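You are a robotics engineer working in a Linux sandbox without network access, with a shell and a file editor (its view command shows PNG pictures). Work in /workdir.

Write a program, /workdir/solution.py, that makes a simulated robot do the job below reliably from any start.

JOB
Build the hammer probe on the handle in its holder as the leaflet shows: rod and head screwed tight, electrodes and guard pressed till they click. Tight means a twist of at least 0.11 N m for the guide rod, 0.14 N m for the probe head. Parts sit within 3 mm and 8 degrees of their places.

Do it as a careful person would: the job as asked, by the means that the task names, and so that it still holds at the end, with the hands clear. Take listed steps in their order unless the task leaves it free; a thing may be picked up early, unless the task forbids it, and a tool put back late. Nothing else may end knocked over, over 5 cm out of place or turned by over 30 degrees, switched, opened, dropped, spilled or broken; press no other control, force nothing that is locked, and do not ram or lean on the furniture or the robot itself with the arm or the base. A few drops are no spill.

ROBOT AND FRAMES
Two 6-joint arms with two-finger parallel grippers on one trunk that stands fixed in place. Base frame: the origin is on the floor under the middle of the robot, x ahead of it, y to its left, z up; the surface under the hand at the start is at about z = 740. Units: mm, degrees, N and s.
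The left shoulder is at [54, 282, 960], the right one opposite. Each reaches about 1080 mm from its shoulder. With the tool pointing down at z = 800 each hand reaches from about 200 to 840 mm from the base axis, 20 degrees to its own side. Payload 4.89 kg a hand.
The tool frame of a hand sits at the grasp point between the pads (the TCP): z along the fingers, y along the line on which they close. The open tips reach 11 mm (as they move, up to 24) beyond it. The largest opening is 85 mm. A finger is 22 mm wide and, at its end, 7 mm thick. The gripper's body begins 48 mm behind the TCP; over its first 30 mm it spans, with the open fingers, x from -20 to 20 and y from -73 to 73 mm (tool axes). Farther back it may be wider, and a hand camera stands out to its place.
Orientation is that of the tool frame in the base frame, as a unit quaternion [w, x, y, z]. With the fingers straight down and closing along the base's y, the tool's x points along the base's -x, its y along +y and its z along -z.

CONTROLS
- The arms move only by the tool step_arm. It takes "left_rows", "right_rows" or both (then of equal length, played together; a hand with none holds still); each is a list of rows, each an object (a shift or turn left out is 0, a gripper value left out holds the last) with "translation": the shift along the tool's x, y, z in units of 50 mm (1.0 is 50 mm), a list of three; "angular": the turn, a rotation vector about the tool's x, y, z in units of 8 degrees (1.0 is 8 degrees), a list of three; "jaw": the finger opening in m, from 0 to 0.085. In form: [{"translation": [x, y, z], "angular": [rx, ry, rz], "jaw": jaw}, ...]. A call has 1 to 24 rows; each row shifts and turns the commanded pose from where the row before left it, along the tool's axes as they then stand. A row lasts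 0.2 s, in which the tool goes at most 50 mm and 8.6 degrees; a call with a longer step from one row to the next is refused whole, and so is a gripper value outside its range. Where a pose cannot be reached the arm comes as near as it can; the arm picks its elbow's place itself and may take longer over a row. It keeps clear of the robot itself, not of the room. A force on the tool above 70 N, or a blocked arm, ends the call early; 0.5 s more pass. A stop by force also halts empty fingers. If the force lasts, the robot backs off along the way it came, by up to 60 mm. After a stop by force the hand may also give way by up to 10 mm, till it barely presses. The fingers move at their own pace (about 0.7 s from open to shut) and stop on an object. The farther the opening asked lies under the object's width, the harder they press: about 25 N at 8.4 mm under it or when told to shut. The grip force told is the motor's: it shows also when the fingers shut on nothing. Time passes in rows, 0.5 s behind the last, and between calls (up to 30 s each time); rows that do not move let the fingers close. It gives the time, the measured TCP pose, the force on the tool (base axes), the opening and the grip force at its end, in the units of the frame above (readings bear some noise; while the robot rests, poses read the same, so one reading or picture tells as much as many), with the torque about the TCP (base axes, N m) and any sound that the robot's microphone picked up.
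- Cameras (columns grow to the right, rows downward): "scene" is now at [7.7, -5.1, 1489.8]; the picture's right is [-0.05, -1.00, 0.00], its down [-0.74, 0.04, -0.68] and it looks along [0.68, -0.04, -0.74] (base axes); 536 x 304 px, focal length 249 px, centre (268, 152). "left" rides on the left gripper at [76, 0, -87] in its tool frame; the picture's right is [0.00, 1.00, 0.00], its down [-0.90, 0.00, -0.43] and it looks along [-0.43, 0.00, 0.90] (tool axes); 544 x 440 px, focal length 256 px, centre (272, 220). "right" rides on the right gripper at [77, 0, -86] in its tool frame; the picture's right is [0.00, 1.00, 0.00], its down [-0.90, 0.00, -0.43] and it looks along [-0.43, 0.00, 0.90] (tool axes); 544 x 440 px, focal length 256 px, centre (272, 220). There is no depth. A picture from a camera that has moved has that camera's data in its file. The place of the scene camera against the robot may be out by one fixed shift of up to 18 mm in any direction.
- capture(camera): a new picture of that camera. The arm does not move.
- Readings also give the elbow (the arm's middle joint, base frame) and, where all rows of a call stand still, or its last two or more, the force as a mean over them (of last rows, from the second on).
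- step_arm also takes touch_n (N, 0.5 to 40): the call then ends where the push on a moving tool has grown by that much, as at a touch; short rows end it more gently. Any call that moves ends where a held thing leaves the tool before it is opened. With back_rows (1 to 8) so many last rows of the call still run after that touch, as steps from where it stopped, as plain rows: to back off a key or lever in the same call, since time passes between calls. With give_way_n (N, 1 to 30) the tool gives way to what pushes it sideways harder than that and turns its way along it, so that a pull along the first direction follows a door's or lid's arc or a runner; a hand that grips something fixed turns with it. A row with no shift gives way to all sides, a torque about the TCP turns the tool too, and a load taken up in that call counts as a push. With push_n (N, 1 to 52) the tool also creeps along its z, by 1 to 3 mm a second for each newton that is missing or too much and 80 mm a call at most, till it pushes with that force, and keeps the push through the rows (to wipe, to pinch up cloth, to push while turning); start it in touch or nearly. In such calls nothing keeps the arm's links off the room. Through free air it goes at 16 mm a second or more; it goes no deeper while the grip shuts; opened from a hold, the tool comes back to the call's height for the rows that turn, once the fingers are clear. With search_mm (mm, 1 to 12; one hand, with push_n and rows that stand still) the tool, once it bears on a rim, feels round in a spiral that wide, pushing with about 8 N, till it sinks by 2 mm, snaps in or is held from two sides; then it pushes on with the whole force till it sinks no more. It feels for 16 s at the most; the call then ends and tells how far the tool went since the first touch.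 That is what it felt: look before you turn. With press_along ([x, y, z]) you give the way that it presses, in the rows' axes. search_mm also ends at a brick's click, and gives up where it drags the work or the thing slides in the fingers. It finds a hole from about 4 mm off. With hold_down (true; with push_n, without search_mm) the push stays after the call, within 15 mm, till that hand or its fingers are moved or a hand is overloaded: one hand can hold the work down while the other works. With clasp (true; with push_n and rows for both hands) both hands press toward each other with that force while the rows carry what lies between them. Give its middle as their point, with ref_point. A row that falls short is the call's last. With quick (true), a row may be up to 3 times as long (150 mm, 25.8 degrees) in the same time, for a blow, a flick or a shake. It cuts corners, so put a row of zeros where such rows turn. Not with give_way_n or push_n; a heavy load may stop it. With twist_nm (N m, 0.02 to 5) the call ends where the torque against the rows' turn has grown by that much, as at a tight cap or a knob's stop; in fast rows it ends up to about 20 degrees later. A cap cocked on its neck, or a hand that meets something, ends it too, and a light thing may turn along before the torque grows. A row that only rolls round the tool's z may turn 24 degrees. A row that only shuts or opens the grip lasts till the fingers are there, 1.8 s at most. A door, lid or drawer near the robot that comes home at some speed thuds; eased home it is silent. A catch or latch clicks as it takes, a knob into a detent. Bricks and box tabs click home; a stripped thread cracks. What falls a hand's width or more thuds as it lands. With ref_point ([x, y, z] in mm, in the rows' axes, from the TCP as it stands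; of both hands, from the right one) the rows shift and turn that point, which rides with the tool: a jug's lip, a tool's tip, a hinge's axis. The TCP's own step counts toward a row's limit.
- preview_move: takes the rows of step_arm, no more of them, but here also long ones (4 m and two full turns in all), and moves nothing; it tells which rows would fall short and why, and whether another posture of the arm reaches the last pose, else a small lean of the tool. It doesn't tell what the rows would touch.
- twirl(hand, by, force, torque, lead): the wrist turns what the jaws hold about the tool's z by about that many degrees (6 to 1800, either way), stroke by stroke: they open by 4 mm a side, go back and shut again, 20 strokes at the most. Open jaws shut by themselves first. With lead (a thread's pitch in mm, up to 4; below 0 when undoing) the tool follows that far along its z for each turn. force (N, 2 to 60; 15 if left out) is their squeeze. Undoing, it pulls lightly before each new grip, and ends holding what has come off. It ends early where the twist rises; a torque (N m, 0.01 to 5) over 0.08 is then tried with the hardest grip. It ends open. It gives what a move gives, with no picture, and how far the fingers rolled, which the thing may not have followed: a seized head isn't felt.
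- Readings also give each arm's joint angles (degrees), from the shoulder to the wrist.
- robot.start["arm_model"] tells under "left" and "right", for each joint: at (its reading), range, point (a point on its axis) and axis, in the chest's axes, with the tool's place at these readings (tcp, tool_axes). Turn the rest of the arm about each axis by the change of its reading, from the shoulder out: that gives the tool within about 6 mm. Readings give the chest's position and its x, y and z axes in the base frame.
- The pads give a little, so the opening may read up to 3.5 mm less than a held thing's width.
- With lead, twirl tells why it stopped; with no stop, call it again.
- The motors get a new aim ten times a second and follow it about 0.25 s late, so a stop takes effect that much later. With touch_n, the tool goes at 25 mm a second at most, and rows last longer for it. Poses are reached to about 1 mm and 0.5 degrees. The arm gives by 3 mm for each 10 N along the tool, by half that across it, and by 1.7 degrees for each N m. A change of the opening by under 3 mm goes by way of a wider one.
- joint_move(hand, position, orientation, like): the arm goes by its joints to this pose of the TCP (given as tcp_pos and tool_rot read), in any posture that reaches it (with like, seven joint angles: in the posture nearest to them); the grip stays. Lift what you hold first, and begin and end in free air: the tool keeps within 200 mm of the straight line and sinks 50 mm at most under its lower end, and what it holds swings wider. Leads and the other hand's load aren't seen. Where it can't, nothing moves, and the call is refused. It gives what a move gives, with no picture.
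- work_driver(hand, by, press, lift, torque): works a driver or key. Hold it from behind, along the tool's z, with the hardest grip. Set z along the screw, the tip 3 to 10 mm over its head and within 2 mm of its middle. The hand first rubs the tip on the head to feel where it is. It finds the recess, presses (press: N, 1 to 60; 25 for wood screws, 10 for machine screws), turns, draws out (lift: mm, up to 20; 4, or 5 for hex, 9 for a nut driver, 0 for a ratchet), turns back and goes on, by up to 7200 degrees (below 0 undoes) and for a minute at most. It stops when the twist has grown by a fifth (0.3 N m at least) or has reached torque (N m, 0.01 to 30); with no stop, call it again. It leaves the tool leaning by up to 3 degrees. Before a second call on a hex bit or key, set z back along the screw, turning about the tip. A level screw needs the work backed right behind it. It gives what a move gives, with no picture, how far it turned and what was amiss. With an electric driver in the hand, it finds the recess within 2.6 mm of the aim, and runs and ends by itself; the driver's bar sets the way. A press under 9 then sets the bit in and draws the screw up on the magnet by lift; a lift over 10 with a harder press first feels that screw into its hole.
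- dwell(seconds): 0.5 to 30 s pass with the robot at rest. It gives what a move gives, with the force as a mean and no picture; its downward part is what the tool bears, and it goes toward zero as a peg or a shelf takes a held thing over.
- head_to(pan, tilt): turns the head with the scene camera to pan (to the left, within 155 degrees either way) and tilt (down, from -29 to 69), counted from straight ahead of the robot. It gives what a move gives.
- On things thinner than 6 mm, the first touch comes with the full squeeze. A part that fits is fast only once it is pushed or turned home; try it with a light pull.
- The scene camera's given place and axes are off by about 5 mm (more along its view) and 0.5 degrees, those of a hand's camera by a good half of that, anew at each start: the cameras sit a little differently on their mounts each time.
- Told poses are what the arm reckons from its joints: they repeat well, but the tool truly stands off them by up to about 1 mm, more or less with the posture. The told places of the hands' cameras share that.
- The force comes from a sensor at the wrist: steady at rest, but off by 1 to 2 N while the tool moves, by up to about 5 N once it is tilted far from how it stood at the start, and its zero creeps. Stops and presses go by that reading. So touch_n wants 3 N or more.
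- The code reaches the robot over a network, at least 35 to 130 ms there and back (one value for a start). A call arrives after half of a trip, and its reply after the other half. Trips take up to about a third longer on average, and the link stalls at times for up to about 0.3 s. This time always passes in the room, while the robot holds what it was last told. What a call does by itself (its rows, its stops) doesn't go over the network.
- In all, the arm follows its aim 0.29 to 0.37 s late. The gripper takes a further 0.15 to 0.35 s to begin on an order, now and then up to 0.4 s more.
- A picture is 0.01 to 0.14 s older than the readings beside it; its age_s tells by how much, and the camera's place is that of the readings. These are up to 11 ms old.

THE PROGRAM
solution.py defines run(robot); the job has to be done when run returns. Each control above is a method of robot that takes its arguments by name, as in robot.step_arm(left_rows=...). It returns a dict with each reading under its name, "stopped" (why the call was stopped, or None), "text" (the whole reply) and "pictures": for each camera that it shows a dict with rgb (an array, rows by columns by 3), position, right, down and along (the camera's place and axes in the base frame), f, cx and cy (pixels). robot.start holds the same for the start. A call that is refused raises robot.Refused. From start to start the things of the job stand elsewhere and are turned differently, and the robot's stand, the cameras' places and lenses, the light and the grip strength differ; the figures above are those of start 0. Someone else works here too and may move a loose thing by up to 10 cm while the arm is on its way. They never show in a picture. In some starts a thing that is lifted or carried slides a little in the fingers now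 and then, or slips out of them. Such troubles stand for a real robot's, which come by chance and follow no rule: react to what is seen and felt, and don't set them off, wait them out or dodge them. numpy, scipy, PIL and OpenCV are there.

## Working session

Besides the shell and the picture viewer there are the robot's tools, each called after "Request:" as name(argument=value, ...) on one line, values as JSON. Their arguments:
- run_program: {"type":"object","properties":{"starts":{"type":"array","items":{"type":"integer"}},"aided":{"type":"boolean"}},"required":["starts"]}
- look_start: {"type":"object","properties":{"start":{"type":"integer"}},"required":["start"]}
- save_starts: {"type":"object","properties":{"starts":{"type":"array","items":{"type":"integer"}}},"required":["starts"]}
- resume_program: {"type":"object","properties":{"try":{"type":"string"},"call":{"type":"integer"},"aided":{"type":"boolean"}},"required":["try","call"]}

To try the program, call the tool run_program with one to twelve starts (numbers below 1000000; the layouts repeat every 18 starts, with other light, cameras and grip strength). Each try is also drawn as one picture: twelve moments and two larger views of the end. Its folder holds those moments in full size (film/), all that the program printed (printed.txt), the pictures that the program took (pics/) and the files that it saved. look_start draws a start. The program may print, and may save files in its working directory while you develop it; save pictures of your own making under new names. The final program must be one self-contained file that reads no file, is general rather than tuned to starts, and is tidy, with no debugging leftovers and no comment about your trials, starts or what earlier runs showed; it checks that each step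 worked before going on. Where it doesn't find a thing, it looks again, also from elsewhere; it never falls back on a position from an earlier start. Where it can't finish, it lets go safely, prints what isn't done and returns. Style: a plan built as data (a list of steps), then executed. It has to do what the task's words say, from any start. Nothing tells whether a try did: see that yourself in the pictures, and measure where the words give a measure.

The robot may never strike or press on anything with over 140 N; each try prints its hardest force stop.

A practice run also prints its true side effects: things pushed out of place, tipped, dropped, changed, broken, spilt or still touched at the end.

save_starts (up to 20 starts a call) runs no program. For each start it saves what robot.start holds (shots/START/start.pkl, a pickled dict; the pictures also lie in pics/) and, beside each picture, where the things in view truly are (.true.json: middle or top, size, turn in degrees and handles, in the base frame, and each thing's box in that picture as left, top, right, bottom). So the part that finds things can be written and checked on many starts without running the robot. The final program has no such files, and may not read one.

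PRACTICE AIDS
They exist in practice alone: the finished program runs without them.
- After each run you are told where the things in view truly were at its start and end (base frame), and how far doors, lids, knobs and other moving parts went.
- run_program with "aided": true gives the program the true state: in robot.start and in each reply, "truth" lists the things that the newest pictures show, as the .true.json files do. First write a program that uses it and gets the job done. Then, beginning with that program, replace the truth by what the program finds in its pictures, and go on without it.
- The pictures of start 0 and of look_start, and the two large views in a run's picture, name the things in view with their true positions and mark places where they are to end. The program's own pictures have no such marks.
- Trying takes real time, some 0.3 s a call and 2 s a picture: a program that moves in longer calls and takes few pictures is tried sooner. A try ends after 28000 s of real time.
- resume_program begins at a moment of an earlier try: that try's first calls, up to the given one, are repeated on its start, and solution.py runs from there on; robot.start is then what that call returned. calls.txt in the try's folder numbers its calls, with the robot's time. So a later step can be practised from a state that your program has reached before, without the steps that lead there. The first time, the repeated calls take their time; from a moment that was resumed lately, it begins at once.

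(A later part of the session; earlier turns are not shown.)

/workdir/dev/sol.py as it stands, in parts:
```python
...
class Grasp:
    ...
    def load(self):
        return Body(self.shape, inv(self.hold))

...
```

View /workdir/runs/031_start111/film.png

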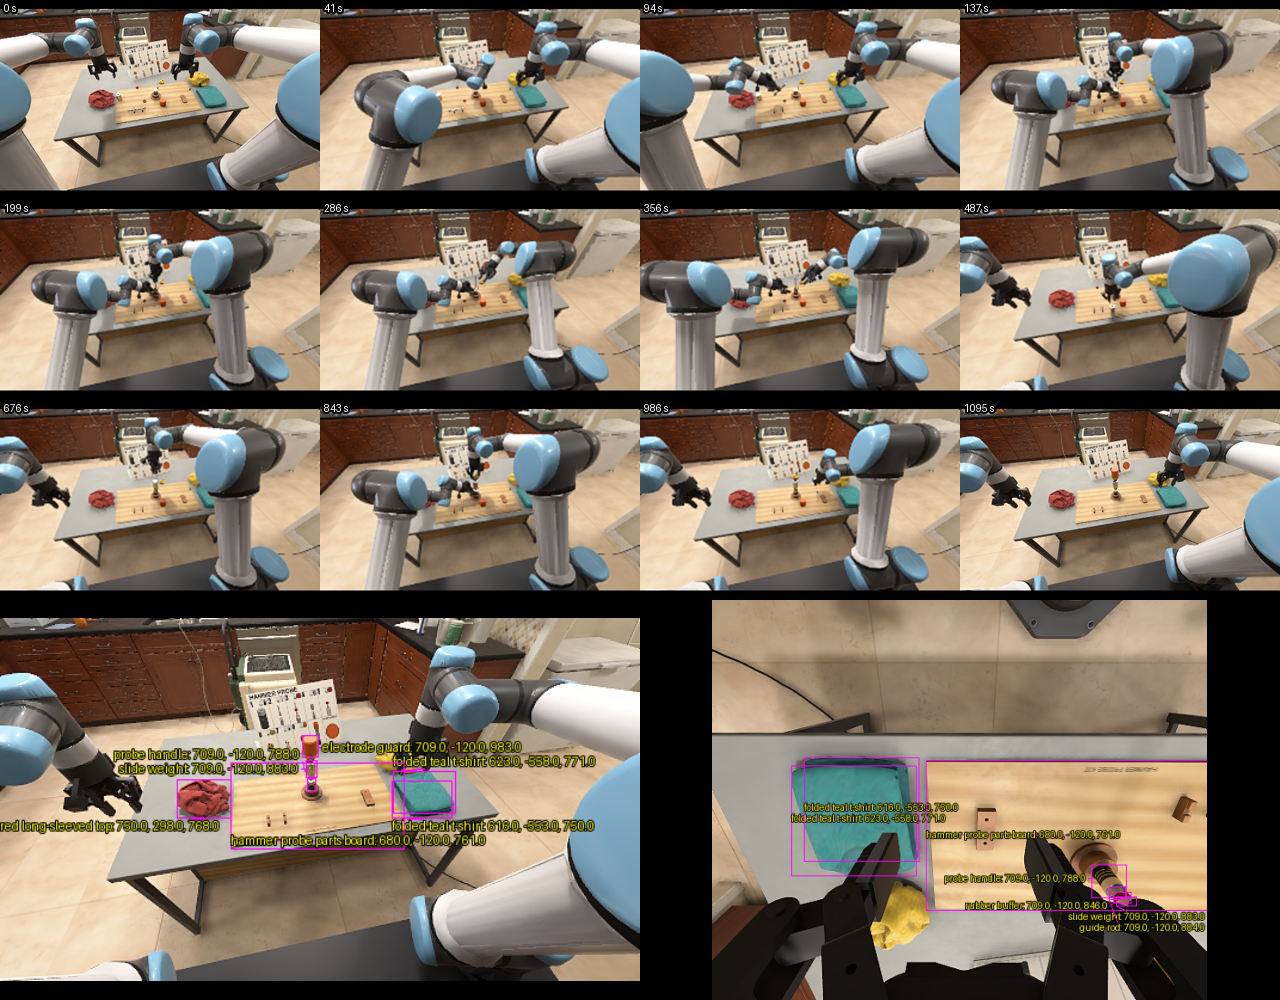

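```bash
cd /workdir && cat > dev/ends.py <<'EOF'
import glob,json,sys,cv2,numpy as np
H={106:(710,-20),107:(710,130),108:(710,30),109:(760,-20),110:(710,80),111:(710,-120),112:(710,-20),113:(760,-20),114:(710,80),115:(710,-20),116:(760,-70),117:(710,-70)}
tiles=[]
for st,(x,y) in H.items():
    fs=sorted(glob.glob(f'/workdir/runs/031_start{st}/pics/*.png'))
    def crop(f):
        j=json.load(open(f[:-3]+'json')); R=np.array([j['right'],j['down'],j['along']]); im=cv2.imread(f)
        P=(np.array([[x,y,815],[x,y,1020]])-j['position'])@R.T; a,b=P[:,:2]/P[:,2:]*j['f']+(j['cx'],j['cy'])
        u=(b-a); n=np.array([-u[1],u[0]])
        M=cv2.getAffineTransform(np.float32([a,b,a+n*0.3]),np.float32([[100,400],[100,20],[100+114,400]]))
        o=cv2.warpAffine(im,M,(200,420),flags=cv2.INTER_CUBIC); cv2.putText(o,str(st),(3,16),0,0.55,(0,255,255),2)
        return o,abs(P[0,2]-P[1,2])
    before=min((crop(f) for f in fs[-6:-4]),key=lambda p:p[1])[0]
    after=min((crop(f) for f in fs[-2:]),key=lambda p:p[1])[0]
    tiles.append(np.hstack([before,after]))
cv2.imwrite('/tmp/ends.png',np.vstack([np.hstack(tiles[k:k+4]) for k in (0,4,8)]))
EOF
python dev/ends.py
```

```text
(no output)
```

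View /tmp/ends.png

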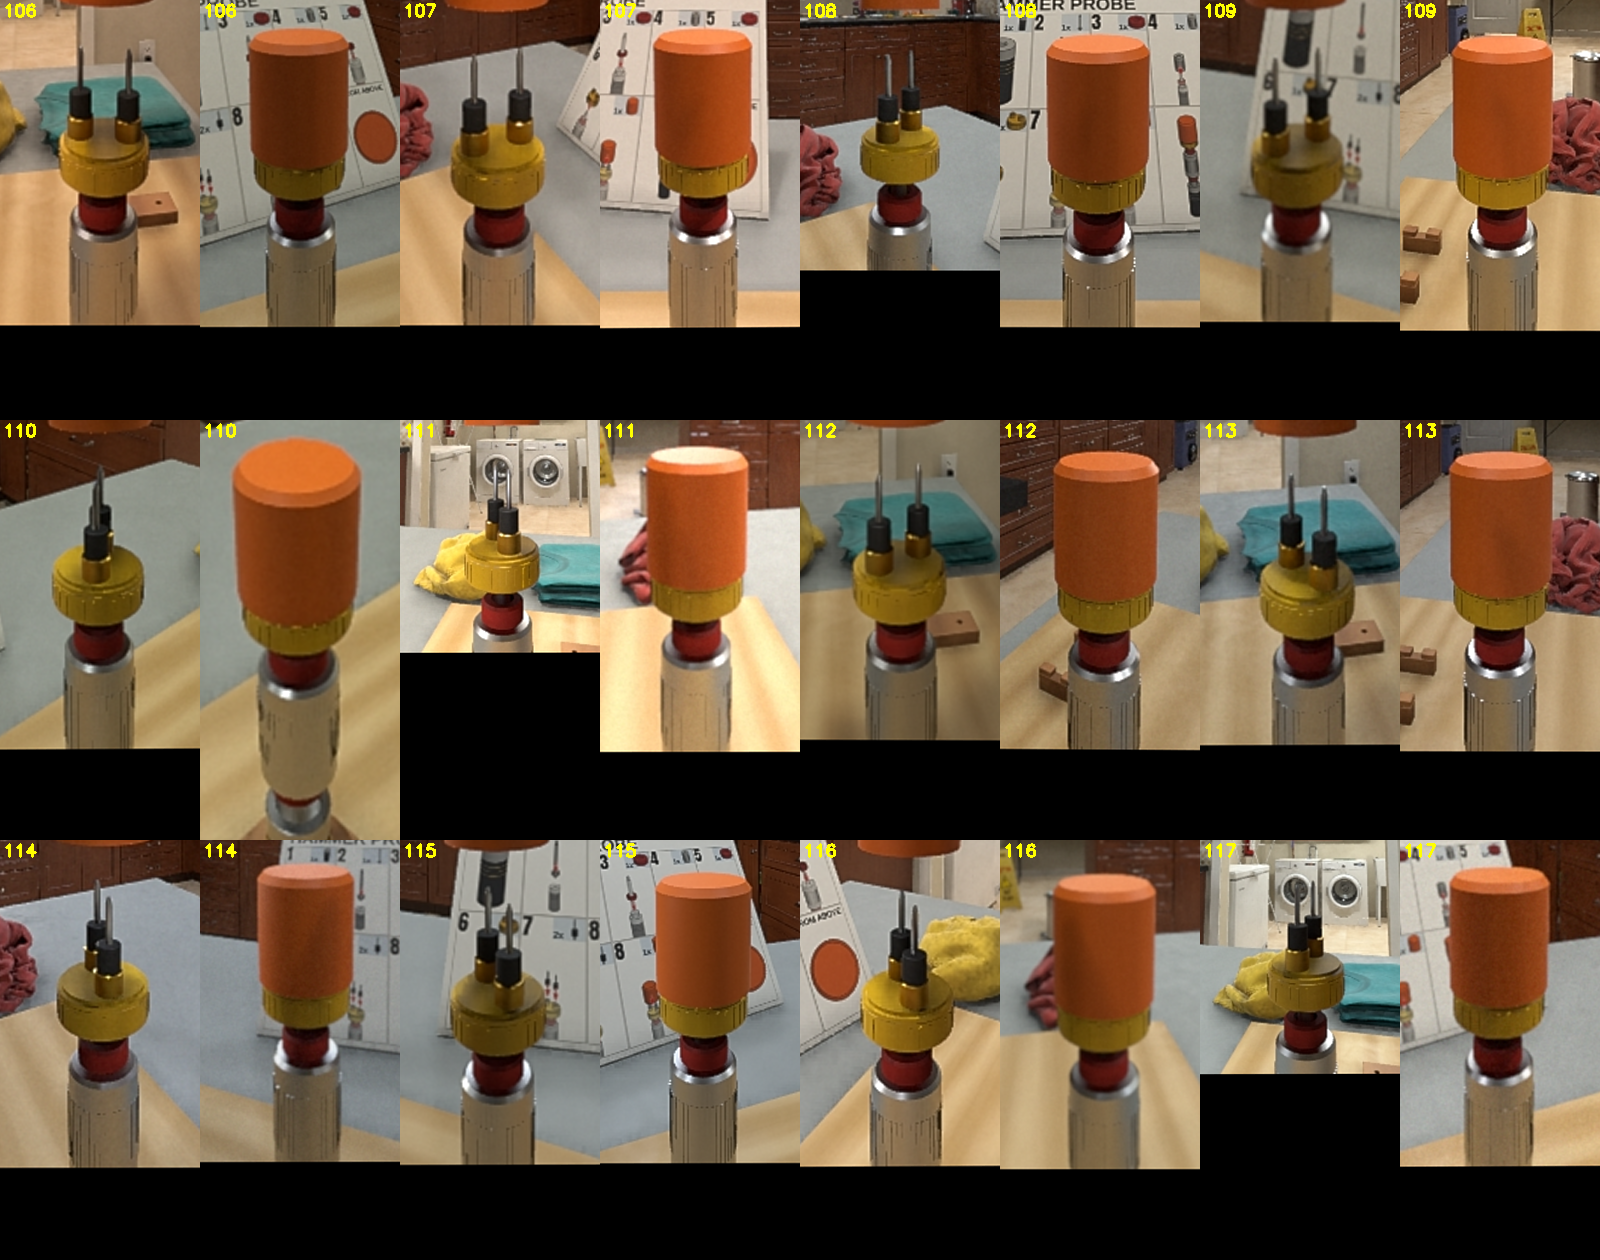

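Request:
run_program(starts=[118,119,120,121,122,123,136,137,138,139,140,141], aided=false)

```text
start 118: the program ran to its end; ended at 858 s after 484 calls; force stops 0; side effects: none; picture: runs/032_start118/film.png
truly, at the start (base frame, mm): rubber buffer middle [588.0, -15.0, 755.0], turned -132.0 degrees; rubber buffer middle [550.0, -248.0, 755.0], turned -51.0 degrees; slide weight middle [656.0, 168.0, 780.0], turned 34.0 degrees; guide rod middle [589.0, 93.0, 771.0], turned 0.0 degrees; probe head middle [625.0, -109.0, 763.0], turned -39.0 degrees; electrode middle [792.0, -112.0, 771.0], turned -104.0 degrees; electrode middle [561.0, -131.0, 771.0], turned -143.0 degrees; electrode guard middle [881.0, -274.0, 768.0], turned -141.0 degrees; red long-sleeved top middle [750.0, 348.0, 768.0], its own corners (two of the hem, then the upper outer ends) [[763.0, 264.0, 744.0], [719.0, 273.0, 741.0], [677.0, 352.0, 755.0], [748.0, 408.0, 755.0]], the middle of its top edge [669.0, 369.0, 753.0], 15% lying open; probe handle middle [710.0, -70.0, 788.0], turned -90.0 degrees; hammer probe parts board middle [680.0, -70.0, 761.0], turned -90.0 degrees
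truly, at the end (base frame, mm): rubber buffer middle [710.0, -70.0, 846.0], turned -151.0 degrees; rubber buffer middle [711.0, -70.0, 920.0], turned -33.0 degrees; slide weight middle [711.0, -70.0, 883.0], turned 20.0 degrees; guide rod middle [710.0, -70.0, 884.0], turned 72.0 degrees; probe head middle [710.0, -70.0, 954.0], turned 60.0 degrees; electrode middle [717.0, -59.0, 982.0], turned -105.0 degrees; electrode middle [704.0, -81.0, 982.0], turned 161.0 degrees; electrode guard middle [710.0, -70.0, 983.0], turned -75.0 degrees; folded teal t-shirt middle [623.0, -508.0, 771.0], turned -89.0 degrees; folded teal t-shirt middle [616.0, -503.0, 750.0], turned -91.0 degrees; red long-sleeved top middle [750.0, 348.0, 768.0], its own corners (two of the hem, then the upper outer ends) [[763.0, 264.0, 744.0], [719.0, 273.0, 741.0], [677.0, 352.0, 755.0], [748.0, 408.0, 755.0]], the middle of its top edge [669.0, 369.0, 753.0], 15% lying open
Done: screw the guide rod into the handle
Done: slide the first buffer onto the rod
Done: slide the weight onto the rod
Done: slide the second buffer onto the rod
Done: screw the probe head onto the rod
Done: press the first electrode into the head
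Done: press the second electrode into the head
Setback (press the guard onto the head): the guard slipped out of the right hand
Done: press the guard onto the head

start 119: the program ran to its end; ended at 913 s after 505 calls; force stops 0; side effects: none; picture: runs/032_start119/film.png
truly, at the start (base frame, mm): rubber buffer middle [696.0, 200.0, 755.0], turned 28.0 degrees; rubber buffer middle [656.0, -86.0, 755.0], turned -76.0 degrees; slide weight middle [593.0, 297.0, 780.0], turned -75.0 degrees; guide rod middle [589.0, 193.0, 771.0], turned 0.0 degrees; probe head middle [720.0, -37.0, 763.0], turned -21.0 degrees; electrode middle [646.0, -33.0, 771.0], turned 168.0 degrees; electrode middle [596.0, 17.0, 771.0], turned -123.0 degrees; electrode guard middle [741.0, -230.0, 777.0], turned 140.0 degrees; probe handle middle [710.0, 30.0, 788.0], turned -90.0 degrees; red long-sleeved top middle [750.0, 448.0, 768.0], its own corners (two of the hem, then the upper outer ends) [[763.0, 364.0, 744.0], [719.0, 373.0, 741.0], [677.0, 452.0, 755.0], [748.0, 508.0, 755.0]], the middle of its top edge [669.0, 469.0, 753.0], 15% lying open; folded teal t-shirt middle [623.0, -408.0, 771.0], turned -89.0 degrees; hammer probe parts board middle [680.0, 30.0, 761.0], turned -90.0 degrees; folded teal t-shirt middle [617.0, -402.0, 750.0], turned -91.0 degrees
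truly, at the end (base frame, mm): rubber buffer middle [709.0, 30.0, 920.0], turned 12.0 degrees; rubber buffer middle [709.0, 30.0, 846.0], turned -74.0 degrees; slide weight middle [709.0, 30.0, 883.0], turned -96.0 degrees; guide rod middle [709.0, 30.0, 884.0], turned 78.0 degrees; probe head middle [709.0, 30.0, 954.0], turned 60.0 degrees; electrode guard middle [709.0, 30.0, 983.0], turned 155.0 degrees; folded teal t-shirt middle [623.0, -408.0, 771.0], turned -89.0 degrees; folded teal t-shirt middle [617.0, -402.0, 750.0], turned -91.0 degrees; red long-sleeved top middle [750.0, 448.0, 768.0], its own corners (two of the hem, then the upper outer ends) [[763.0, 364.0, 744.0], [719.0, 373.0, 741.0], [677.0, 452.0, 755.0], [748.0, 508.0, 755.0]], the middle of its top edge [669.0, 469.0, 753.0], 15% lying open; yellow t-shirt middle [844.0, -395.0, 769.0], its own corners (two of the hem, then the upper outer ends) [[892.0, -415.0, 742.0], [826.0, -409.0, 741.0], [758.0, -415.0, 741.0], [909.0, -357.0, 741.0]], the middle of its top edge [789.0, -380.0, 762.0], 20% lying open
Done: screw the guide rod into the handle
Done: slide the first buffer onto the rod
Setback (slide the weight onto the rod): the slide weight has moved
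Setback (slide the weight onto the rod): the slide weight slipped out of the left hand
Done: slide the weight onto the rod
Done: slide the second buffer onto the rod
Done: screw the probe head onto the rod
Done: press the first electrode into the head
Done: press the second electrode into the head
Done: press the guard onto the head

start 120: the program ran to its end; ended at 855 s after 486 calls; force stops 0; side effects: none; picture: runs/032_start120/film.png
truly, at the start (base frame, mm): rubber buffer middle [519.0, 185.0, 755.0], turned 141.0 degrees; rubber buffer middle [790.0, 91.0, 755.0], turned 146.0 degrees; slide weight middle [599.0, 6.0, 780.0], turned 151.0 degrees; guide rod middle [589.0, 243.0, 771.0], turned 0.0 degrees; probe head middle [857.0, -164.0, 762.0], turned -97.0 degrees; electrode middle [562.0, 52.0, 771.0], turned 100.0 degrees; electrode middle [696.0, 149.0, 771.0], turned -162.0 degrees; electrode guard middle [815.0, 15.0, 777.0], turned 71.0 degrees; probe handle middle [710.0, 80.0, 788.0], turned -90.0 degrees; red long-sleeved top middle [750.0, 498.0, 768.0], its own corners (two of the hem, then the upper outer ends) [[763.0, 414.0, 744.0], [719.0, 423.0, 741.0], [677.0, 502.0, 755.0], [748.0, 558.0, 755.0]], the middle of its top edge [669.0, 519.0, 753.0], 15% lying open; hammer probe parts board middle [680.0, 80.0, 761.0], turned -90.0 degrees; folded teal t-shirt middle [623.0, -358.0, 771.0], turned -89.0 degrees; folded teal t-shirt middle [617.0, -353.0, 750.0], turned -91.0 degrees
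truly, at the end (base frame, mm): rubber buffer middle [709.0, 80.0, 920.0], turned 140.0 degrees; rubber buffer middle [710.0, 79.0, 846.0], turned 153.0 degrees; slide weight middle [710.0, 80.0, 883.0], turned 167.0 degrees; guide rod middle [709.0, 79.0, 884.0], turned 87.0 degrees; probe head middle [709.0, 79.0, 954.0], turned 150.0 degrees; electrode guard middle [709.0, 79.0, 983.0], turned 85.0 degrees; folded teal t-shirt middle [623.0, -358.0, 771.0], turned -89.0 degrees; folded teal t-shirt middle [617.0, -353.0, 750.0], turned -91.0 degrees; red long-sleeved top middle [750.0, 498.0, 768.0], its own corners (two of the hem, then the upper outer ends) [[763.0, 414.0, 744.0], [719.0, 423.0, 741.0], [677.0, 502.0, 755.0], [748.0, 558.0, 755.0]], the middle of its top edge [669.0, 519.0, 753.0], 15% lying open; yellow t-shirt middle [843.0, -345.0, 769.0], its own corners (two of the hem, then the upper outer ends) [[892.0, -365.0, 742.0], [826.0, -360.0, 741.0], [758.0, -366.0, 741.0], [909.0, -307.0, 741.0]], the middle of its top edge [789.0, -330.0, 762.0], 20% lying open; probe handle middle [709.0, 79.0, 788.0], turned -89.0 degrees
Done: screw the guide rod into the handle
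Done: slide the first buffer onto the rod
Done: slide the weight onto the rod
Done: slide the second buffer onto the rod
Done: screw the probe head onto the rod
Done: press the first electrode into the head
Done: press the second electrode into the head
Done: press the guard onto the head

start 121: the program ran to its end; ended at 818 s after 450 calls; force stops 0; side effects: none; picture: runs/032_start121/film.png
truly, at the start (base frame, mm): rubber buffer middle [722.0, -80.0, 755.0], turned 160.0 degrees; rubber buffer middle [826.0, 176.0, 755.0], turned 138.0 degrees; slide weight middle [764.0, 237.0, 780.0], turned -68.0 degrees; guide rod middle [589.0, 143.0, 771.0], turned 0.0 degrees; probe head middle [500.0, 39.0, 761.0], turned 70.0 degrees; electrode middle [672.0, 7.0, 771.0], turned -97.0 degrees; electrode middle [627.0, -126.0, 771.0], turned 134.0 degrees; electrode guard middle [598.0, -182.0, 777.0], turned -12.0 degrees; folded teal t-shirt middle [623.0, -458.0, 771.0], turned -89.0 degrees; folded teal t-shirt middle [617.0, -452.0, 750.0], turned -91.0 degrees; probe handle middle [710.0, -20.0, 788.0], turned -90.0 degrees; hammer probe parts board middle [680.0, -20.0, 761.0], turned -90.0 degrees; red long-sleeved top middle [750.0, 398.0, 768.0], its own corners (two of the hem, then the upper outer ends) [[763.0, 314.0, 744.0], [719.0, 323.0, 741.0], [677.0, 402.0, 755.0], [748.0, 458.0, 755.0]], the middle of its top edge [669.0, 419.0, 753.0], 15% lying open
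truly, at the end (base frame, mm): rubber buffer middle [711.0, -20.0, 846.0], turned 162.0 degrees; rubber buffer middle [711.0, -20.0, 920.0], turned 120.0 degrees; slide weight middle [711.0, -20.0, 883.0], turned -80.0 degrees; guide rod middle [710.0, -20.0, 884.0], turned 71.0 degrees; probe head middle [710.0, -20.0, 954.0], turned -123.0 degrees; electrode middle [717.0, -9.0, 982.0], turned -99.0 degrees; electrode middle [703.0, -30.0, 982.0], turned 144.0 degrees; electrode guard middle [710.0, -20.0, 983.0], turned 1.0 degrees; folded teal t-shirt middle [623.0, -458.0, 771.0], turned -89.0 degrees; folded teal t-shirt middle [617.0, -452.0, 750.0], turned -91.0 degrees; red long-sleeved top middle [750.0, 398.0, 768.0], its own corners (two of the hem, then the upper outer ends) [[763.0, 314.0, 744.0], [719.0, 323.0, 741.0], [677.0, 402.0, 755.0], [748.0, 458.0, 755.0]], the middle of its top edge [669.0, 419.0, 753.0], 15% lying open
Done: screw the guide rod into the handle
Done: slide the first buffer onto the rod
Done: slide the weight onto the rod
Done: slide the second buffer onto the rod
Done: screw the probe head onto the rod
Done: press the first electrode into the head
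Done: press the second electrode into the head
Done: press the guard onto the head

start 122: the program ran to its end; ended at 872 s after 489 calls; force stops 0; side effects: none; picture: runs/032_start122/film.png
truly, at the start (base frame, mm): rubber buffer middle [830.0, 175.0, 755.0], turned -135.0 degrees; rubber buffer middle [641.0, -26.0, 755.0], turned 166.0 degrees; slide weight middle [832.0, 272.0, 780.0], turned 173.0 degrees; guide rod middle [589.0, 193.0, 771.0], turned 0.0 degrees; probe head middle [889.0, -18.0, 754.0], turned 65.0 degrees; electrode middle [577.0, 24.0, 771.0], turned 127.0 degrees; electrode middle [762.0, 86.0, 771.0], turned -111.0 degrees; electrode guard middle [580.0, -98.0, 777.0], turned -67.0 degrees; folded teal t-shirt middle [623.0, -408.0, 771.0], turned -89.0 degrees; folded teal t-shirt middle [617.0, -403.0, 750.0], turned -91.0 degrees; probe handle middle [710.0, 30.0, 788.0], turned -90.0 degrees; hammer probe parts board middle [680.0, 30.0, 761.0], turned -90.0 degrees; yellow t-shirt middle [843.0, -395.0, 769.0], its own corners (two of the hem, then the upper outer ends) [[892.0, -415.0, 742.0], [826.0, -410.0, 741.0], [758.0, -416.0, 741.0], [909.0, -357.0, 741.0]], the middle of its top edge [789.0, -380.0, 762.0], 20% lying open; red long-sleeved top middle [750.0, 448.0, 768.0], its own corners (two of the hem, then the upper outer ends) [[763.0, 364.0, 744.0], [719.0, 373.0, 741.0], [677.0, 452.0, 755.0], [748.0, 508.0, 755.0]], the middle of its top edge [669.0, 469.0, 753.0], 15% lying open
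truly, at the end (base frame, mm): rubber buffer middle [710.0, 29.0, 920.0], turned -151.0 degrees; rubber buffer middle [710.0, 29.0, 846.0], turned 163.0 degrees; slide weight middle [710.0, 29.0, 883.0], turned 158.0 degrees; guide rod middle [710.0, 30.0, 884.0], turned 73.0 degrees; probe head middle [710.0, 30.0, 954.0], turned -90.0 degrees; electrode guard middle [710.0, 30.0, 983.0], turned -68.0 degrees; folded teal t-shirt middle [623.0, -408.0, 771.0], turned -89.0 degrees; folded teal t-shirt middle [617.0, -403.0, 750.0], turned -91.0 degrees; red long-sleeved top middle [750.0, 448.0, 768.0], its own corners (two of the hem, then the upper outer ends) [[763.0, 364.0, 744.0], [719.0, 373.0, 741.0], [677.0, 452.0, 755.0], [748.0, 508.0, 755.0]], the middle of its top edge [669.0, 469.0, 753.0], 15% lying open; yellow t-shirt middle [843.0, -395.0, 769.0], its own corners (two of the hem, then the upper outer ends) [[892.0, -415.0, 742.0], [826.0, -410.0, 741.0], [758.0, -416.0, 741.0], [909.0, -357.0, 741.0]], the middle of its top edge [789.0, -380.0, 762.0], 20% lying open
Done: screw the guide rod into the handle
Done: slide the first buffer onto the rod
Done: slide the weight onto the rod
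Done: slide the second buffer onto the rod
Done: screw the probe head onto the rod
Done: press the first electrode into the head
Done: press the second electrode into the head
Done: press the guard onto the head

start 123: the program ran to its end; ended at 826 s after 489 calls; force stops 0; side effects: none; picture: runs/032_start123/film.png
truly, at the start (base frame, mm): rubber buffer middle [862.0, -45.0, 755.0], turned -50.0 degrees; rubber buffer middle [573.0, 42.0, 755.0], turned 58.0 degrees; slide weight middle [686.0, 76.0, 780.0], turned -94.0 degrees; guide rod middle [639.0, 143.0, 771.0], turned 0.0 degrees; probe head middle [916.0, 98.0, 760.0], turned 50.0 degrees; electrode middle [687.0, -197.0, 771.0], turned -116.0 degrees; electrode middle [551.0, -17.0, 762.0], turned 105.0 degrees; electrode guard middle [879.0, -144.0, 777.0], turned 126.0 degrees; red long-sleeved top middle [800.0, 398.0, 768.0], its own corners (two of the hem, then the upper outer ends) [[813.0, 314.0, 744.0], [769.0, 323.0, 741.0], [727.0, 402.0, 755.0], [798.0, 458.0, 755.0]], the middle of its top edge [719.0, 419.0, 753.0], 15% lying open; probe handle middle [760.0, -20.0, 788.0], turned -90.0 degrees; hammer probe parts board middle [730.0, -20.0, 761.0], turned -90.0 degrees
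truly, at the end (base frame, mm): rubber buffer middle [761.0, -20.0, 920.0], turned 57.0 degrees; slide weight middle [761.0, -20.0, 883.0], turned -94.0 degrees; probe head middle [760.0, -20.0, 954.0], turned 150.0 degrees; electrode middle [771.0, -27.0, 982.0], turned -101.0 degrees; electrode middle [749.0, -14.0, 982.0], turned 104.0 degrees; electrode guard middle [760.0, -20.0, 983.0], turned 140.0 degrees; folded teal t-shirt middle [673.0, -458.0, 771.0], turned -89.0 degrees; folded teal t-shirt middle [666.0, -453.0, 750.0], turned -91.0 degrees; red long-sleeved top middle [800.0, 398.0, 768.0], its own corners (two of the hem, then the upper outer ends) [[813.0, 314.0, 744.0], [769.0, 323.0, 741.0], [727.0, 402.0, 755.0], [798.0, 458.0, 755.0]], the middle of its top edge [719.0, 419.0, 753.0], 15% lying open
Done: screw the guide rod into the handle
Done: slide the first buffer onto the rod
Done: slide the weight onto the rod
Done: slide the second buffer onto the rod
Done: screw the probe head onto the rod
Done: press the first electrode into the head
Done: press the second electrode into the head
Done: press the guard onto the head

start 136: the program ran to its end; ended at 1416 s after 746 calls; force stops 0; side effects: none; picture: runs/032_start136/film.png
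truly, at the start (base frame, mm): rubber buffer middle [588.0, -15.0, 755.0], turned -132.0 degrees; rubber buffer middle [550.0, -248.0, 755.0], turned -51.0 degrees; slide weight middle [656.0, 168.0, 780.0], turned 34.0 degrees; guide rod middle [589.0, 93.0, 771.0], turned 0.0 degrees; probe head middle [625.0, -109.0, 763.0], turned -39.0 degrees; electrode middle [792.0, -112.0, 771.0], turned -104.0 degrees; electrode middle [561.0, -131.0, 771.0], turned -143.0 degrees; electrode guard middle [881.0, -274.0, 768.0], turned -141.0 degrees; probe handle middle [710.0, -70.0, 788.0], turned -90.0 degrees; red long-sleeved top middle [750.0, 348.0, 768.0], its own corners (two of the hem, then the upper outer ends) [[763.0, 264.0, 744.0], [719.0, 273.0, 741.0], [677.0, 352.0, 755.0], [748.0, 408.0, 755.0]], the middle of its top edge [669.0, 369.0, 753.0], 15% lying open; hammer probe parts board middle [680.0, -70.0, 761.0], turned -90.0 degrees
truly, at the end (base frame, mm): rubber buffer middle [710.0, -71.0, 846.0], turned -154.0 degrees; rubber buffer middle [710.0, -71.0, 920.0], turned -44.0 degrees; slide weight middle [710.0, -70.0, 883.0], turned 20.0 degrees; guide rod middle [710.0, -71.0, 884.0], turned 71.0 degrees; probe head middle [710.0, -71.0, 954.0], turned 75.0 degrees; electrode guard middle [980.0, -300.0, 768.0], turned -99.0 degrees; folded teal t-shirt middle [623.0, -508.0, 771.0], turned -89.0 degrees; folded teal t-shirt middle [616.0, -503.0, 750.0], turned -91.0 degrees; red long-sleeved top middle [750.0, 348.0, 768.0], its own corners (two of the hem, then the upper outer ends) [[763.0, 264.0, 744.0], [719.0, 273.0, 741.0], [677.0, 352.0, 755.0], [748.0, 408.0, 755.0]], the middle of its top edge [669.0, 369.0, 753.0], 15% lying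 open
Done: screw the guide rod into the handle
Done: slide the first buffer onto the rod
Setback (slide the weight onto the rod): the slide weight has moved
Done: slide the weight onto the rod
Setback (slide the second buffer onto the rod): the buffer slipped out of the right hand
Done: slide the second buffer onto the rod
Done: screw the probe head onto the rod
Done: press the first electrode into the head
Done: press the second electrode into the head
Setback (press the guard onto the head): the guard slipped out of the right hand
Setback (press the guard onto the head): there was no room to get at the guard
Setback (press the guard onto the head): there was no room to get at the guard
Setback (press the guard onto the head): the guard is nowhere to be seen
Setback (press the guard onto the head): the guard is nowhere to be seen
Setback (press the guard onto the head): there was no room to get at the guard
Setback (press the guard onto the head): there was no room to get at the guard
Setback (press the guard onto the head): there was no room to get at the guard
Setback (press the guard onto the head): there was no room to get at the guard
Setback (press the guard onto the head): the guard is nowhere to be seen
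Not done: press the guard onto the head

start 137: the program ran to its end; ended at 919 s after 503 calls; force stops 0; side effects: none; picture: runs/032_start137/film.png
truly, at the start (base frame, mm): rubber buffer middle [696.0, 200.0, 755.0], turned 28.0 degrees; rubber buffer middle [656.0, -86.0, 755.0], turned -76.0 degrees; slide weight middle [593.0, 297.0, 780.0], turned -76.0 degrees; guide rod middle [589.0, 193.0, 771.0], turned 0.0 degrees; probe head middle [720.0, -37.0, 763.0], turned -21.0 degrees; electrode middle [646.0, -33.0, 771.0], turned 168.0 degrees; electrode middle [596.0, 17.0, 771.0], turned -123.0 degrees; electrode guard middle [741.0, -230.0, 777.0], turned 140.0 degrees; probe handle middle [710.0, 30.0, 788.0], turned -90.0 degrees; folded teal t-shirt middle [623.0, -408.0, 771.0], turned -89.0 degrees; red long-sleeved top middle [750.0, 448.0, 768.0], its own corners (two of the hem, then the upper outer ends) [[763.0, 364.0, 744.0], [719.0, 373.0, 741.0], [677.0, 452.0, 755.0], [748.0, 508.0, 755.0]], the middle of its top edge [669.0, 469.0, 753.0], 15% lying open; folded teal t-shirt middle [617.0, -403.0, 750.0], turned -91.0 degrees; hammer probe parts board middle [680.0, 30.0, 761.0], turned -90.0 degrees; yellow t-shirt middle [843.0, -395.0, 769.0], its own corners (two of the hem, then the upper outer ends) [[892.0, -415.0, 742.0], [826.0, -410.0, 741.0], [758.0, -416.0, 741.0], [909.0, -357.0, 741.0]], the middle of its top edge [789.0, -380.0, 762.0], 20% lying open
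truly, at the end (base frame, mm): rubber buffer middle [711.0, 30.0, 920.0], turned 14.0 degrees; rubber buffer middle [710.0, 29.0, 846.0], turned -84.0 degrees; slide weight middle [711.0, 30.0, 883.0], turned -89.0 degrees; guide rod middle [710.0, 29.0, 884.0], turned 74.0 degrees; probe head middle [710.0, 29.0, 954.0], turned 54.0 degrees; electrode guard middle [710.0, 29.0, 983.0], turned 171.0 degrees; folded teal t-shirt middle [623.0, -408.0, 771.0], turned -89.0 degrees; folded teal t-shirt middle [617.0, -403.0, 750.0], turned -91.0 degrees; red long-sleeved top middle [750.0, 448.0, 768.0], its own corners (two of the hem, then the upper outer ends) [[763.0, 364.0, 744.0], [719.0, 373.0, 741.0], [677.0, 452.0, 755.0], [748.0, 508.0, 755.0]], the middle of its top edge [669.0, 469.0, 753.0], 15% lying open; yellow t-shirt middle [843.0, -395.0, 769.0], its own corners (two of the hem, then the upper outer ends) [[892.0, -415.0, 742.0], [826.0, -410.0, 741.0], [758.0, -416.0, 741.0], [909.0, -357.0, 741.0]], the middle of its top edge [789.0, -380.0, 762.0], 20% lying open
Done: screw the guide rod into the handle
Done: slide the first buffer onto the rod
Done: slide the weight onto the rod
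Done: slide the second buffer onto the rod
Done: screw the probe head onto the rod
Done: press the first electrode into the head
Done: press the second electrode into the head
Done: press the guard onto the head

start 138: the program ran to its end; ended at 957 s after 569 calls; force stops 0; side effects: none; picture: runs/032_start138/film.png
truly, at the start (base frame, mm): rubber buffer middle [519.0, 185.0, 755.0], turned 141.0 degrees; rubber buffer middle [790.0, 91.0, 755.0], turned 146.0 degrees; slide weight middle [599.0, 6.0, 780.0], turned 151.0 degrees; guide rod middle [589.0, 243.0, 771.0], turned 0.0 degrees; probe head middle [857.0, -164.0, 762.0], turned -97.0 degrees; electrode middle [562.0, 52.0, 771.0], turned 100.0 degrees; electrode middle [696.0, 149.0, 771.0], turned -162.0 degrees; electrode guard middle [815.0, 15.0, 777.0], turned 71.0 degrees; folded teal t-shirt middle [623.0, -358.0, 771.0], turned -89.0 degrees; folded teal t-shirt middle [617.0, -353.0, 750.0], turned -91.0 degrees; probe handle middle [710.0, 80.0, 788.0], turned -90.0 degrees; yellow t-shirt middle [843.0, -345.0, 769.0], its own corners (two of the hem, then the upper outer ends) [[892.0, -365.0, 742.0], [826.0, -360.0, 741.0], [758.0, -366.0, 741.0], [909.0, -307.0, 741.0]], the middle of its top edge [789.0, -330.0, 762.0], 20% lying open; hammer probe parts board middle [680.0, 80.0, 761.0], turned -90.0 degrees; red long-sleeved top middle [750.0, 498.0, 768.0], its own corners (two of the hem, then the upper outer ends) [[763.0, 414.0, 744.0], [719.0, 423.0, 741.0], [677.0, 502.0, 755.0], [748.0, 558.0, 755.0]], the middle of its top edge [669.0, 519.0, 753.0], 15% lying open
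truly, at the end (base frame, mm): rubber buffer middle [709.0, 80.0, 920.0], turned 141.0 degrees; rubber buffer middle [709.0, 79.0, 846.0], turned 128.0 degrees; slide weight middle [709.0, 80.0, 883.0], turned 167.0 degrees; guide rod middle [710.0, 80.0, 884.0], turned 90.0 degrees; probe head middle [710.0, 80.0, 954.0], turned 150.0 degrees; electrode guard middle [710.0, 80.0, 983.0], turned 85.0 degrees; folded teal t-shirt middle [623.0, -358.0, 771.0], turned -89.0 degrees; folded teal t-shirt middle [617.0, -353.0, 750.0], turned -91.0 degrees; red long-sleeved top middle [750.0, 498.0, 768.0], its own corners (two of the hem, then the upper outer ends) [[763.0, 414.0, 744.0], [719.0, 423.0, 741.0], [677.0, 502.0, 755.0], [748.0, 558.0, 755.0]], the middle of its top edge [669.0, 519.0, 753.0], 15% lying open
Done: screw the guide rod into the handle
Setback (slide the first buffer onto the rod): the buffer slipped out of the left hand
Done: slide the first buffer onto the rod
Setback (slide the weight onto the rod): the slide weight slipped out of the left hand
Done: slide the weight onto the rod
Done: slide the second buffer onto the rod
Done: screw the probe head onto the rod
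Done: press the first electrode into the head
Done: press the second electrode into the head
Done: press the guard onto the head

start 139: the program ran to its end; ended at 920 s after 531 calls; force stops 0; side effects: none; picture: runs/032_start139/film.png
truly, at the start (base frame, mm): rubber buffer middle [722.0, -80.0, 755.0], turned 160.0 degrees; rubber buffer middle [826.0, 176.0, 755.0], turned 138.0 degrees; slide weight middle [764.0, 237.0, 780.0], turned -68.0 degrees; guide rod middle [589.0, 143.0, 771.0], turned 0.0 degrees; probe head middle [500.0, 38.0, 761.0], turned 70.0 degrees; electrode middle [672.0, 7.0, 771.0], turned -97.0 degrees; electrode middle [627.0, -126.0, 771.0], turned 134.0 degrees; electrode guard middle [598.0, -182.0, 777.0], turned -12.0 degrees; red long-sleeved top middle [750.0, 398.0, 768.0], its own corners (two of the hem, then the upper outer ends) [[763.0, 314.0, 744.0], [719.0, 323.0, 741.0], [677.0, 402.0, 755.0], [748.0, 458.0, 755.0]], the middle of its top edge [669.0, 419.0, 753.0], 15% lying open; folded teal t-shirt middle [623.0, -458.0, 771.0], turned -89.0 degrees; probe handle middle [710.0, -20.0, 788.0], turned -90.0 degrees
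truly, at the end (base frame, mm): rubber buffer middle [710.0, -21.0, 846.0], turned 162.0 degrees; rubber buffer middle [711.0, -20.0, 920.0], turned 120.0 degrees; slide weight middle [711.0, -20.0, 883.0], turned -86.0 degrees; guide rod middle [710.0, -20.0, 884.0], turned 72.0 degrees; probe head middle [710.0, -20.0, 954.0], turned -108.0 degrees; electrode middle [714.0, -8.0, 982.0], turned -101.0 degrees; electrode middle [706.0, -32.0, 982.0], turned 145.0 degrees; electrode guard middle [710.0, -20.0, 983.0], turned 6.0 degrees; folded teal t-shirt middle [623.0, -458.0, 771.0], turned -89.0 degrees; folded teal t-shirt middle [616.0, -453.0, 750.0], turned -91.0 degrees; red long-sleeved top middle [750.0, 398.0, 768.0], its own corners (two of the hem, then the upper outer ends) [[763.0, 314.0, 744.0], [719.0, 323.0, 741.0], [677.0, 402.0, 755.0], [748.0, 458.0, 755.0]], the middle of its top edge [669.0, 419.0, 753.0], 15% lying open
Done: screw the guide rod into the handle
Done: slide the first buffer onto the rod
Done: slide the weight onto the rod
Done: slide the second buffer onto the rod
Done: screw the probe head onto the rod
Done: press the first electrode into the head
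Done: press the second electrode into the head
Setback (press the guard onto the head): the guard slipped out of the right hand
Done: press the guard onto the head

start 140: the program ran to its end; ended at 862 s after 472 calls; force stops 0; side effects: none; picture: runs/032_start140/film.png
truly, at the start (base frame, mm): rubber buffer middle [830.0, 175.0, 755.0], turned -135.0 degrees; rubber buffer middle [641.0, -26.0, 755.0], turned 166.0 degrees; slide weight middle [832.0, 272.0, 780.0], turned 173.0 degrees; guide rod middle [589.0, 193.0, 771.0], turned 0.0 degrees; probe head middle [889.0, -18.0, 754.0], turned 65.0 degrees; electrode middle [577.0, 24.0, 771.0], turned 127.0 degrees; electrode guard middle [580.0, -98.0, 777.0], turned -67.0 degrees; probe handle middle [710.0, 30.0, 788.0], turned -90.0 degrees; hammer probe parts board middle [680.0, 30.0, 761.0], turned -90.0 degrees; folded teal t-shirt middle [623.0, -408.0, 771.0], turned -89.0 degrees; red long-sleeved top middle [750.0, 448.0, 768.0], its own corners (two of the hem, then the upper outer ends) [[763.0, 364.0, 744.0], [719.0, 373.0, 741.0], [677.0, 452.0, 755.0], [748.0, 508.0, 755.0]], the middle of its top edge [669.0, 469.0, 753.0], 15% lying open; folded teal t-shirt middle [617.0, -403.0, 750.0], turned -91.0 degrees
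truly, at the end (base frame, mm): rubber buffer middle [710.0, 30.0, 920.0], turned -149.0 degrees; rubber buffer middle [710.0, 30.0, 846.0], turned 169.0 degrees; slide weight middle [710.0, 30.0, 883.0], turned 159.0 degrees; guide rod middle [710.0, 30.0, 884.0], turned 74.0 degrees; probe head middle [710.0, 30.0, 954.0], turned -104.0 degrees; electrode guard middle [710.0, 30.0, 983.0], turned -68.0 degrees; folded teal t-shirt middle [623.0, -408.0, 771.0], turned -89.0 degrees; folded teal t-shirt middle [617.0, -403.0, 750.0], turned -91.0 degrees; red long-sleeved top middle [750.0, 448.0, 768.0], its own corners (two of the hem, then the upper outer ends) [[763.0, 364.0, 744.0], [719.0, 373.0, 741.0], [677.0, 452.0, 755.0], [748.0, 508.0, 755.0]], the middle of its top edge [669.0, 469.0, 753.0], 15% lying open; yellow t-shirt middle [843.0, -395.0, 769.0], its own corners (two of the hem, then the upper outer ends) [[892.0, -415.0, 742.0], [826.0, -410.0, 741.0], [758.0, -416.0, 741.0], [909.0, -357.0, 741.0]], the middle of its top edge [789.0, -380.0, 762.0], 20% lying open
Done: screw the guide rod into the handle
Done: slide the first buffer onto the rod
Setback (slide the weight onto the rod): the slide weight has moved
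Done: slide the weight onto the rod
Done: slide the second buffer onto the rod
Done: screw the probe head onto the rod
Done: press the first electrode into the head
Done: press the second electrode into the head
Done: press the guard onto the head

start 141: the program ran to its end; ended at 828 s after 463 calls; force stops 0; side effects: none; picture: runs/032_start141/film.png
truly, at the start (base frame, mm): rubber buffer middle [862.0, -45.0, 755.0], turned -50.0 degrees; rubber buffer middle [573.0, 42.0, 755.0], turned 58.0 degrees; slide weight middle [686.0, 76.0, 780.0], turned -94.0 degrees; guide rod middle [639.0, 143.0, 771.0], turned 0.0 degrees; probe head middle [916.0, 98.0, 760.0], turned 50.0 degrees; electrode middle [687.0, -197.0, 771.0], turned -116.0 degrees; electrode middle [551.0, -17.0, 762.0], turned 105.0 degrees; electrode guard middle [879.0, -144.0, 777.0], turned 126.0 degrees; probe handle middle [760.0, -20.0, 788.0], turned -90.0 degrees; folded teal t-shirt middle [673.0, -458.0, 771.0], turned -89.0 degrees; hammer probe parts board middle [730.0, -20.0, 761.0], turned -90.0 degrees; folded teal t-shirt middle [666.0, -453.0, 750.0], turned -91.0 degrees; yellow t-shirt middle [893.0, -445.0, 769.0], its own corners (two of the hem, then the upper outer ends) [[942.0, -465.0, 742.0], [876.0, -460.0, 741.0], [808.0, -466.0, 741.0], [959.0, -407.0, 741.0]], the middle of its top edge [839.0, -430.0, 762.0], 20% lying open; red long-sleeved top middle [800.0, 398.0, 768.0], its own corners (two of the hem, then the upper outer ends) [[813.0, 314.0, 744.0], [769.0, 323.0, 741.0], [727.0, 402.0, 755.0], [798.0, 458.0, 755.0]], the middle of its top edge [719.0, 419.0, 753.0], 15% lying open
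truly, at the end (base frame, mm): rubber buffer middle [760.0, -20.0, 846.0], turned -23.0 degrees; rubber buffer middle [760.0, -21.0, 920.0], turned 58.0 degrees; slide weight middle [759.0, -21.0, 883.0], turned -94.0 degrees; guide rod middle [760.0, -21.0, 884.0], turned 74.0 degrees; probe head middle [760.0, -21.0, 954.0], turned 167.0 degrees; electrode middle [772.0, -24.0, 982.0], turned -100.0 degrees; electrode middle [747.0, -18.0, 982.0], turned 91.0 degrees; electrode guard middle [760.0, -21.0, 983.0], turned 142.0 degrees; folded teal t-shirt middle [673.0, -458.0, 771.0], turned -89.0 degrees; folded teal t-shirt middle [666.0, -453.0, 750.0], turned -91.0 degrees; red long-sleeved top middle [800.0, 398.0, 768.0], its own corners (two of the hem, then the upper outer ends) [[813.0, 314.0, 744.0], [769.0, 323.0, 741.0], [727.0, 402.0, 755.0], [798.0, 458.0, 755.0]], the middle of its top edge [719.0, 419.0, 753.0], 15% lying open
Done: screw the guide rod into the handle
Done: slide the first buffer onto the rod
Done: slide the weight onto the rod
Done: slide the second buffer onto the rod
Done: screw the probe head onto the rod
Done: press the first electrode into the head
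Done: press the second electrode into the head
Done: press the guard onto the head
```

View /workdir/runs/032_start136/film.png

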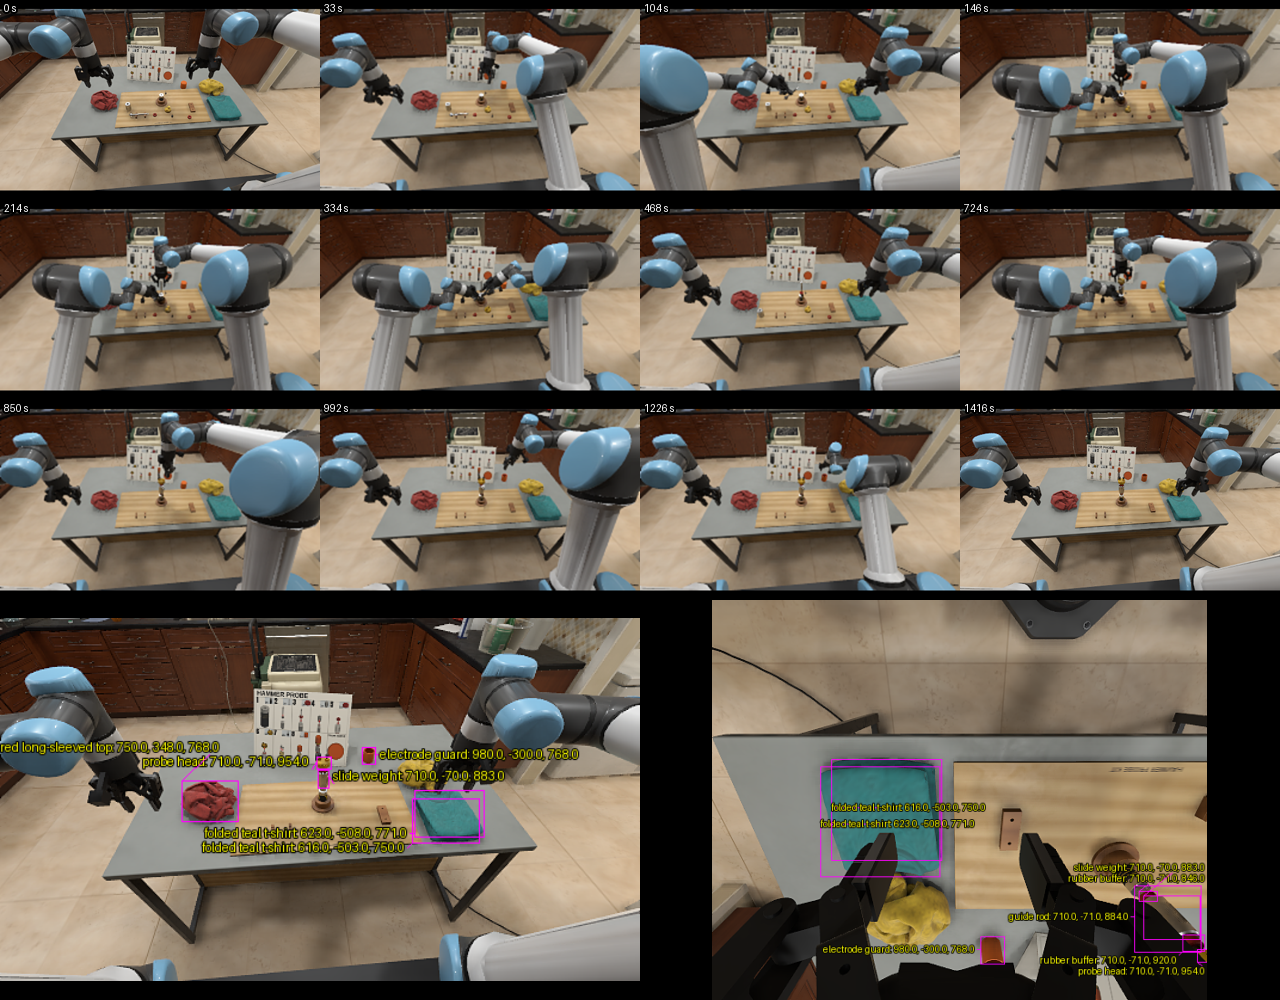

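```bash
cd /workdir && ls runs/032_start136/pics | grep png | tail -75 | tr '\n' ' '; echo; sed -n '505,600p' runs/032_start136/calls.txt | awk '{printf "%s:%s:%s ", $1,$2,substr($4,1,1)}'
```

```text
609_left.png 612_right.png 614_right.png 617_left.png 619_left.png 623_right.png 625_right.png 628_left.png 630_left.png 633_right.png 635_right.png 638_right.png 641_right.png 644_left.png 646_left.png 649_right.png 652_right.png 655_left.png 657_left.png 660_right.png 662_right.png 665_left.png 667_left.png 670_right.png 672_right.png 675_right.png 678_right.png 681_left.png 683_left.png 687_right.png 689_right.png 691_right.png 694_right.png 697_right.png 700_right.png 703_left.png 705_left.png 708_right.png 710_right.png 712_right.png 715_right.png 718_right.png 721_right.png 724_left.png 726_left.png 729_right.png 731_right.png 733_right.png 736_right.png 739_right.png 742_right.png 745_left.png 748_left.png 751_right.png 753_right.png 756_left.png 758_left.png 761_right.png 763_right.png 765_right.png 768_right.png 771_right.png 774_right.png 777_left.png 780_left.png 783_right.png 785_right.png 788_left.png 790_left.png 793_right.png 795_right.png 798_left.png 800_left.png 803_right.png 805_right.png 
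505:927.2:s 506:929.1:s 507:929.2:c 508:931.4:s 509:931.5:c 510:937.5:s 511:940.3:s 512:940.4:c 513:942.8:s 514:942.8:c 515:945.9:s 516:948.2:s 517:948.3:c 518:950.3:s 519:950.3:c 520:955.8:s 521:955.8:c 522:958.9:s 523:962.0:s 524:962.1:c 525:967.9:s 526:970.6:s 527:970.7:c 528:972.6:s 529:974.3:s 530:974.4:c 531:979.4:s 532:982.1:s 533:982.2:c 534:984.6:s 535:984.6:c 536:987.6:s 537:990.0:s 538:990.1:c 539:992.5:s 540:992.5:c 541:998.1:s 542:998.1:c 543:1003.1:s 544:1003.2:c 545:1009.1:s 546:1012.3:s 547:1012.3:c 548:1014.2:s 549:1016.1:s 550:1016.2:c 551:1020.9:s 552:1023.7:s 553:1023.7:c 554:1026.1:s 555:1026.2:c 556:1029.4:s 557:1031.4:s 558:1031.4:c 559:1033.8:s 560:1033.9:c 561:1039.3:s 562:1042.1:s 563:1042.1:c 564:1044.1:s 565:1044.2:c 566:1047.2:s 567:1049.6:s 568:1049.6:c 569:1051.6:s 570:1051.7:c 571:1056.5:s 572:1059.9:s 573:1059.9:c 574:1062.2:s 575:1062.2:c 576:1065.7:s 577:1067.6:s 578:1067.7:c 579:1070.1:s 580:1070.2:c 581:1076.3:s 582:1079.7:s 583:1079.7:c 584:1081.6:s 585:1083.4:s 586:1083.4:c 587:1089.1:s 588:1091.9:s 589:1091.9:c 590:1094.3:s 591:1094.4:c 592:1097.6:s 593:1101.0:s 594:1101.0:c 595:1103.9:s 596:1103.9:c 597:1108.7:s 598:1111.5:s 599:1111.5:c 600:1113.5:s 
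```

```bash
cd /workdir && ls shots | tr '\n' ' '; ls shots/0 shots/0/pics 2>/dev/null | tr '\n' ' '; cat > dev/leaf0.py <<'EOF'
import pickle,cv2,numpy as np,glob,json
ims=[]
for st in range(18):
    f=glob.glob(f'/workdir/shots/{st}/start.pkl')
    if not f: continue
    p=pickle.load(open(f[0],'rb'))['pictures']['scene']
    im=cv2.resize(p['rgb'][20:190,170:370,::-1],None,fx=1.33,fy=1.33,interpolation=cv2.INTER_CUBIC); cv2.putText(im,str(st),(3,16),0,0.6,(0,255,255),2); ims.append(im)
while len(ims)%6: ims.append(ims[0]*0)
cv2.imwrite('/tmp/m.png',np.vstack([np.hstack(ims[k:k+6]) for k in range(0,len(ims),6)]))
EOF
python dev/leaf0.py
```

```text
0 1 10 11 12 13 14 15 16 17 2 3 4 5 6 7 8 9 shots/0: pics start.pkl  shots/0/pics: 000_left.json 000_left.png 000_left.true.json 000_right.json 000_right.png 000_right.true.json 000_scene.json 000_scene.png 000_scene.true.json 
```

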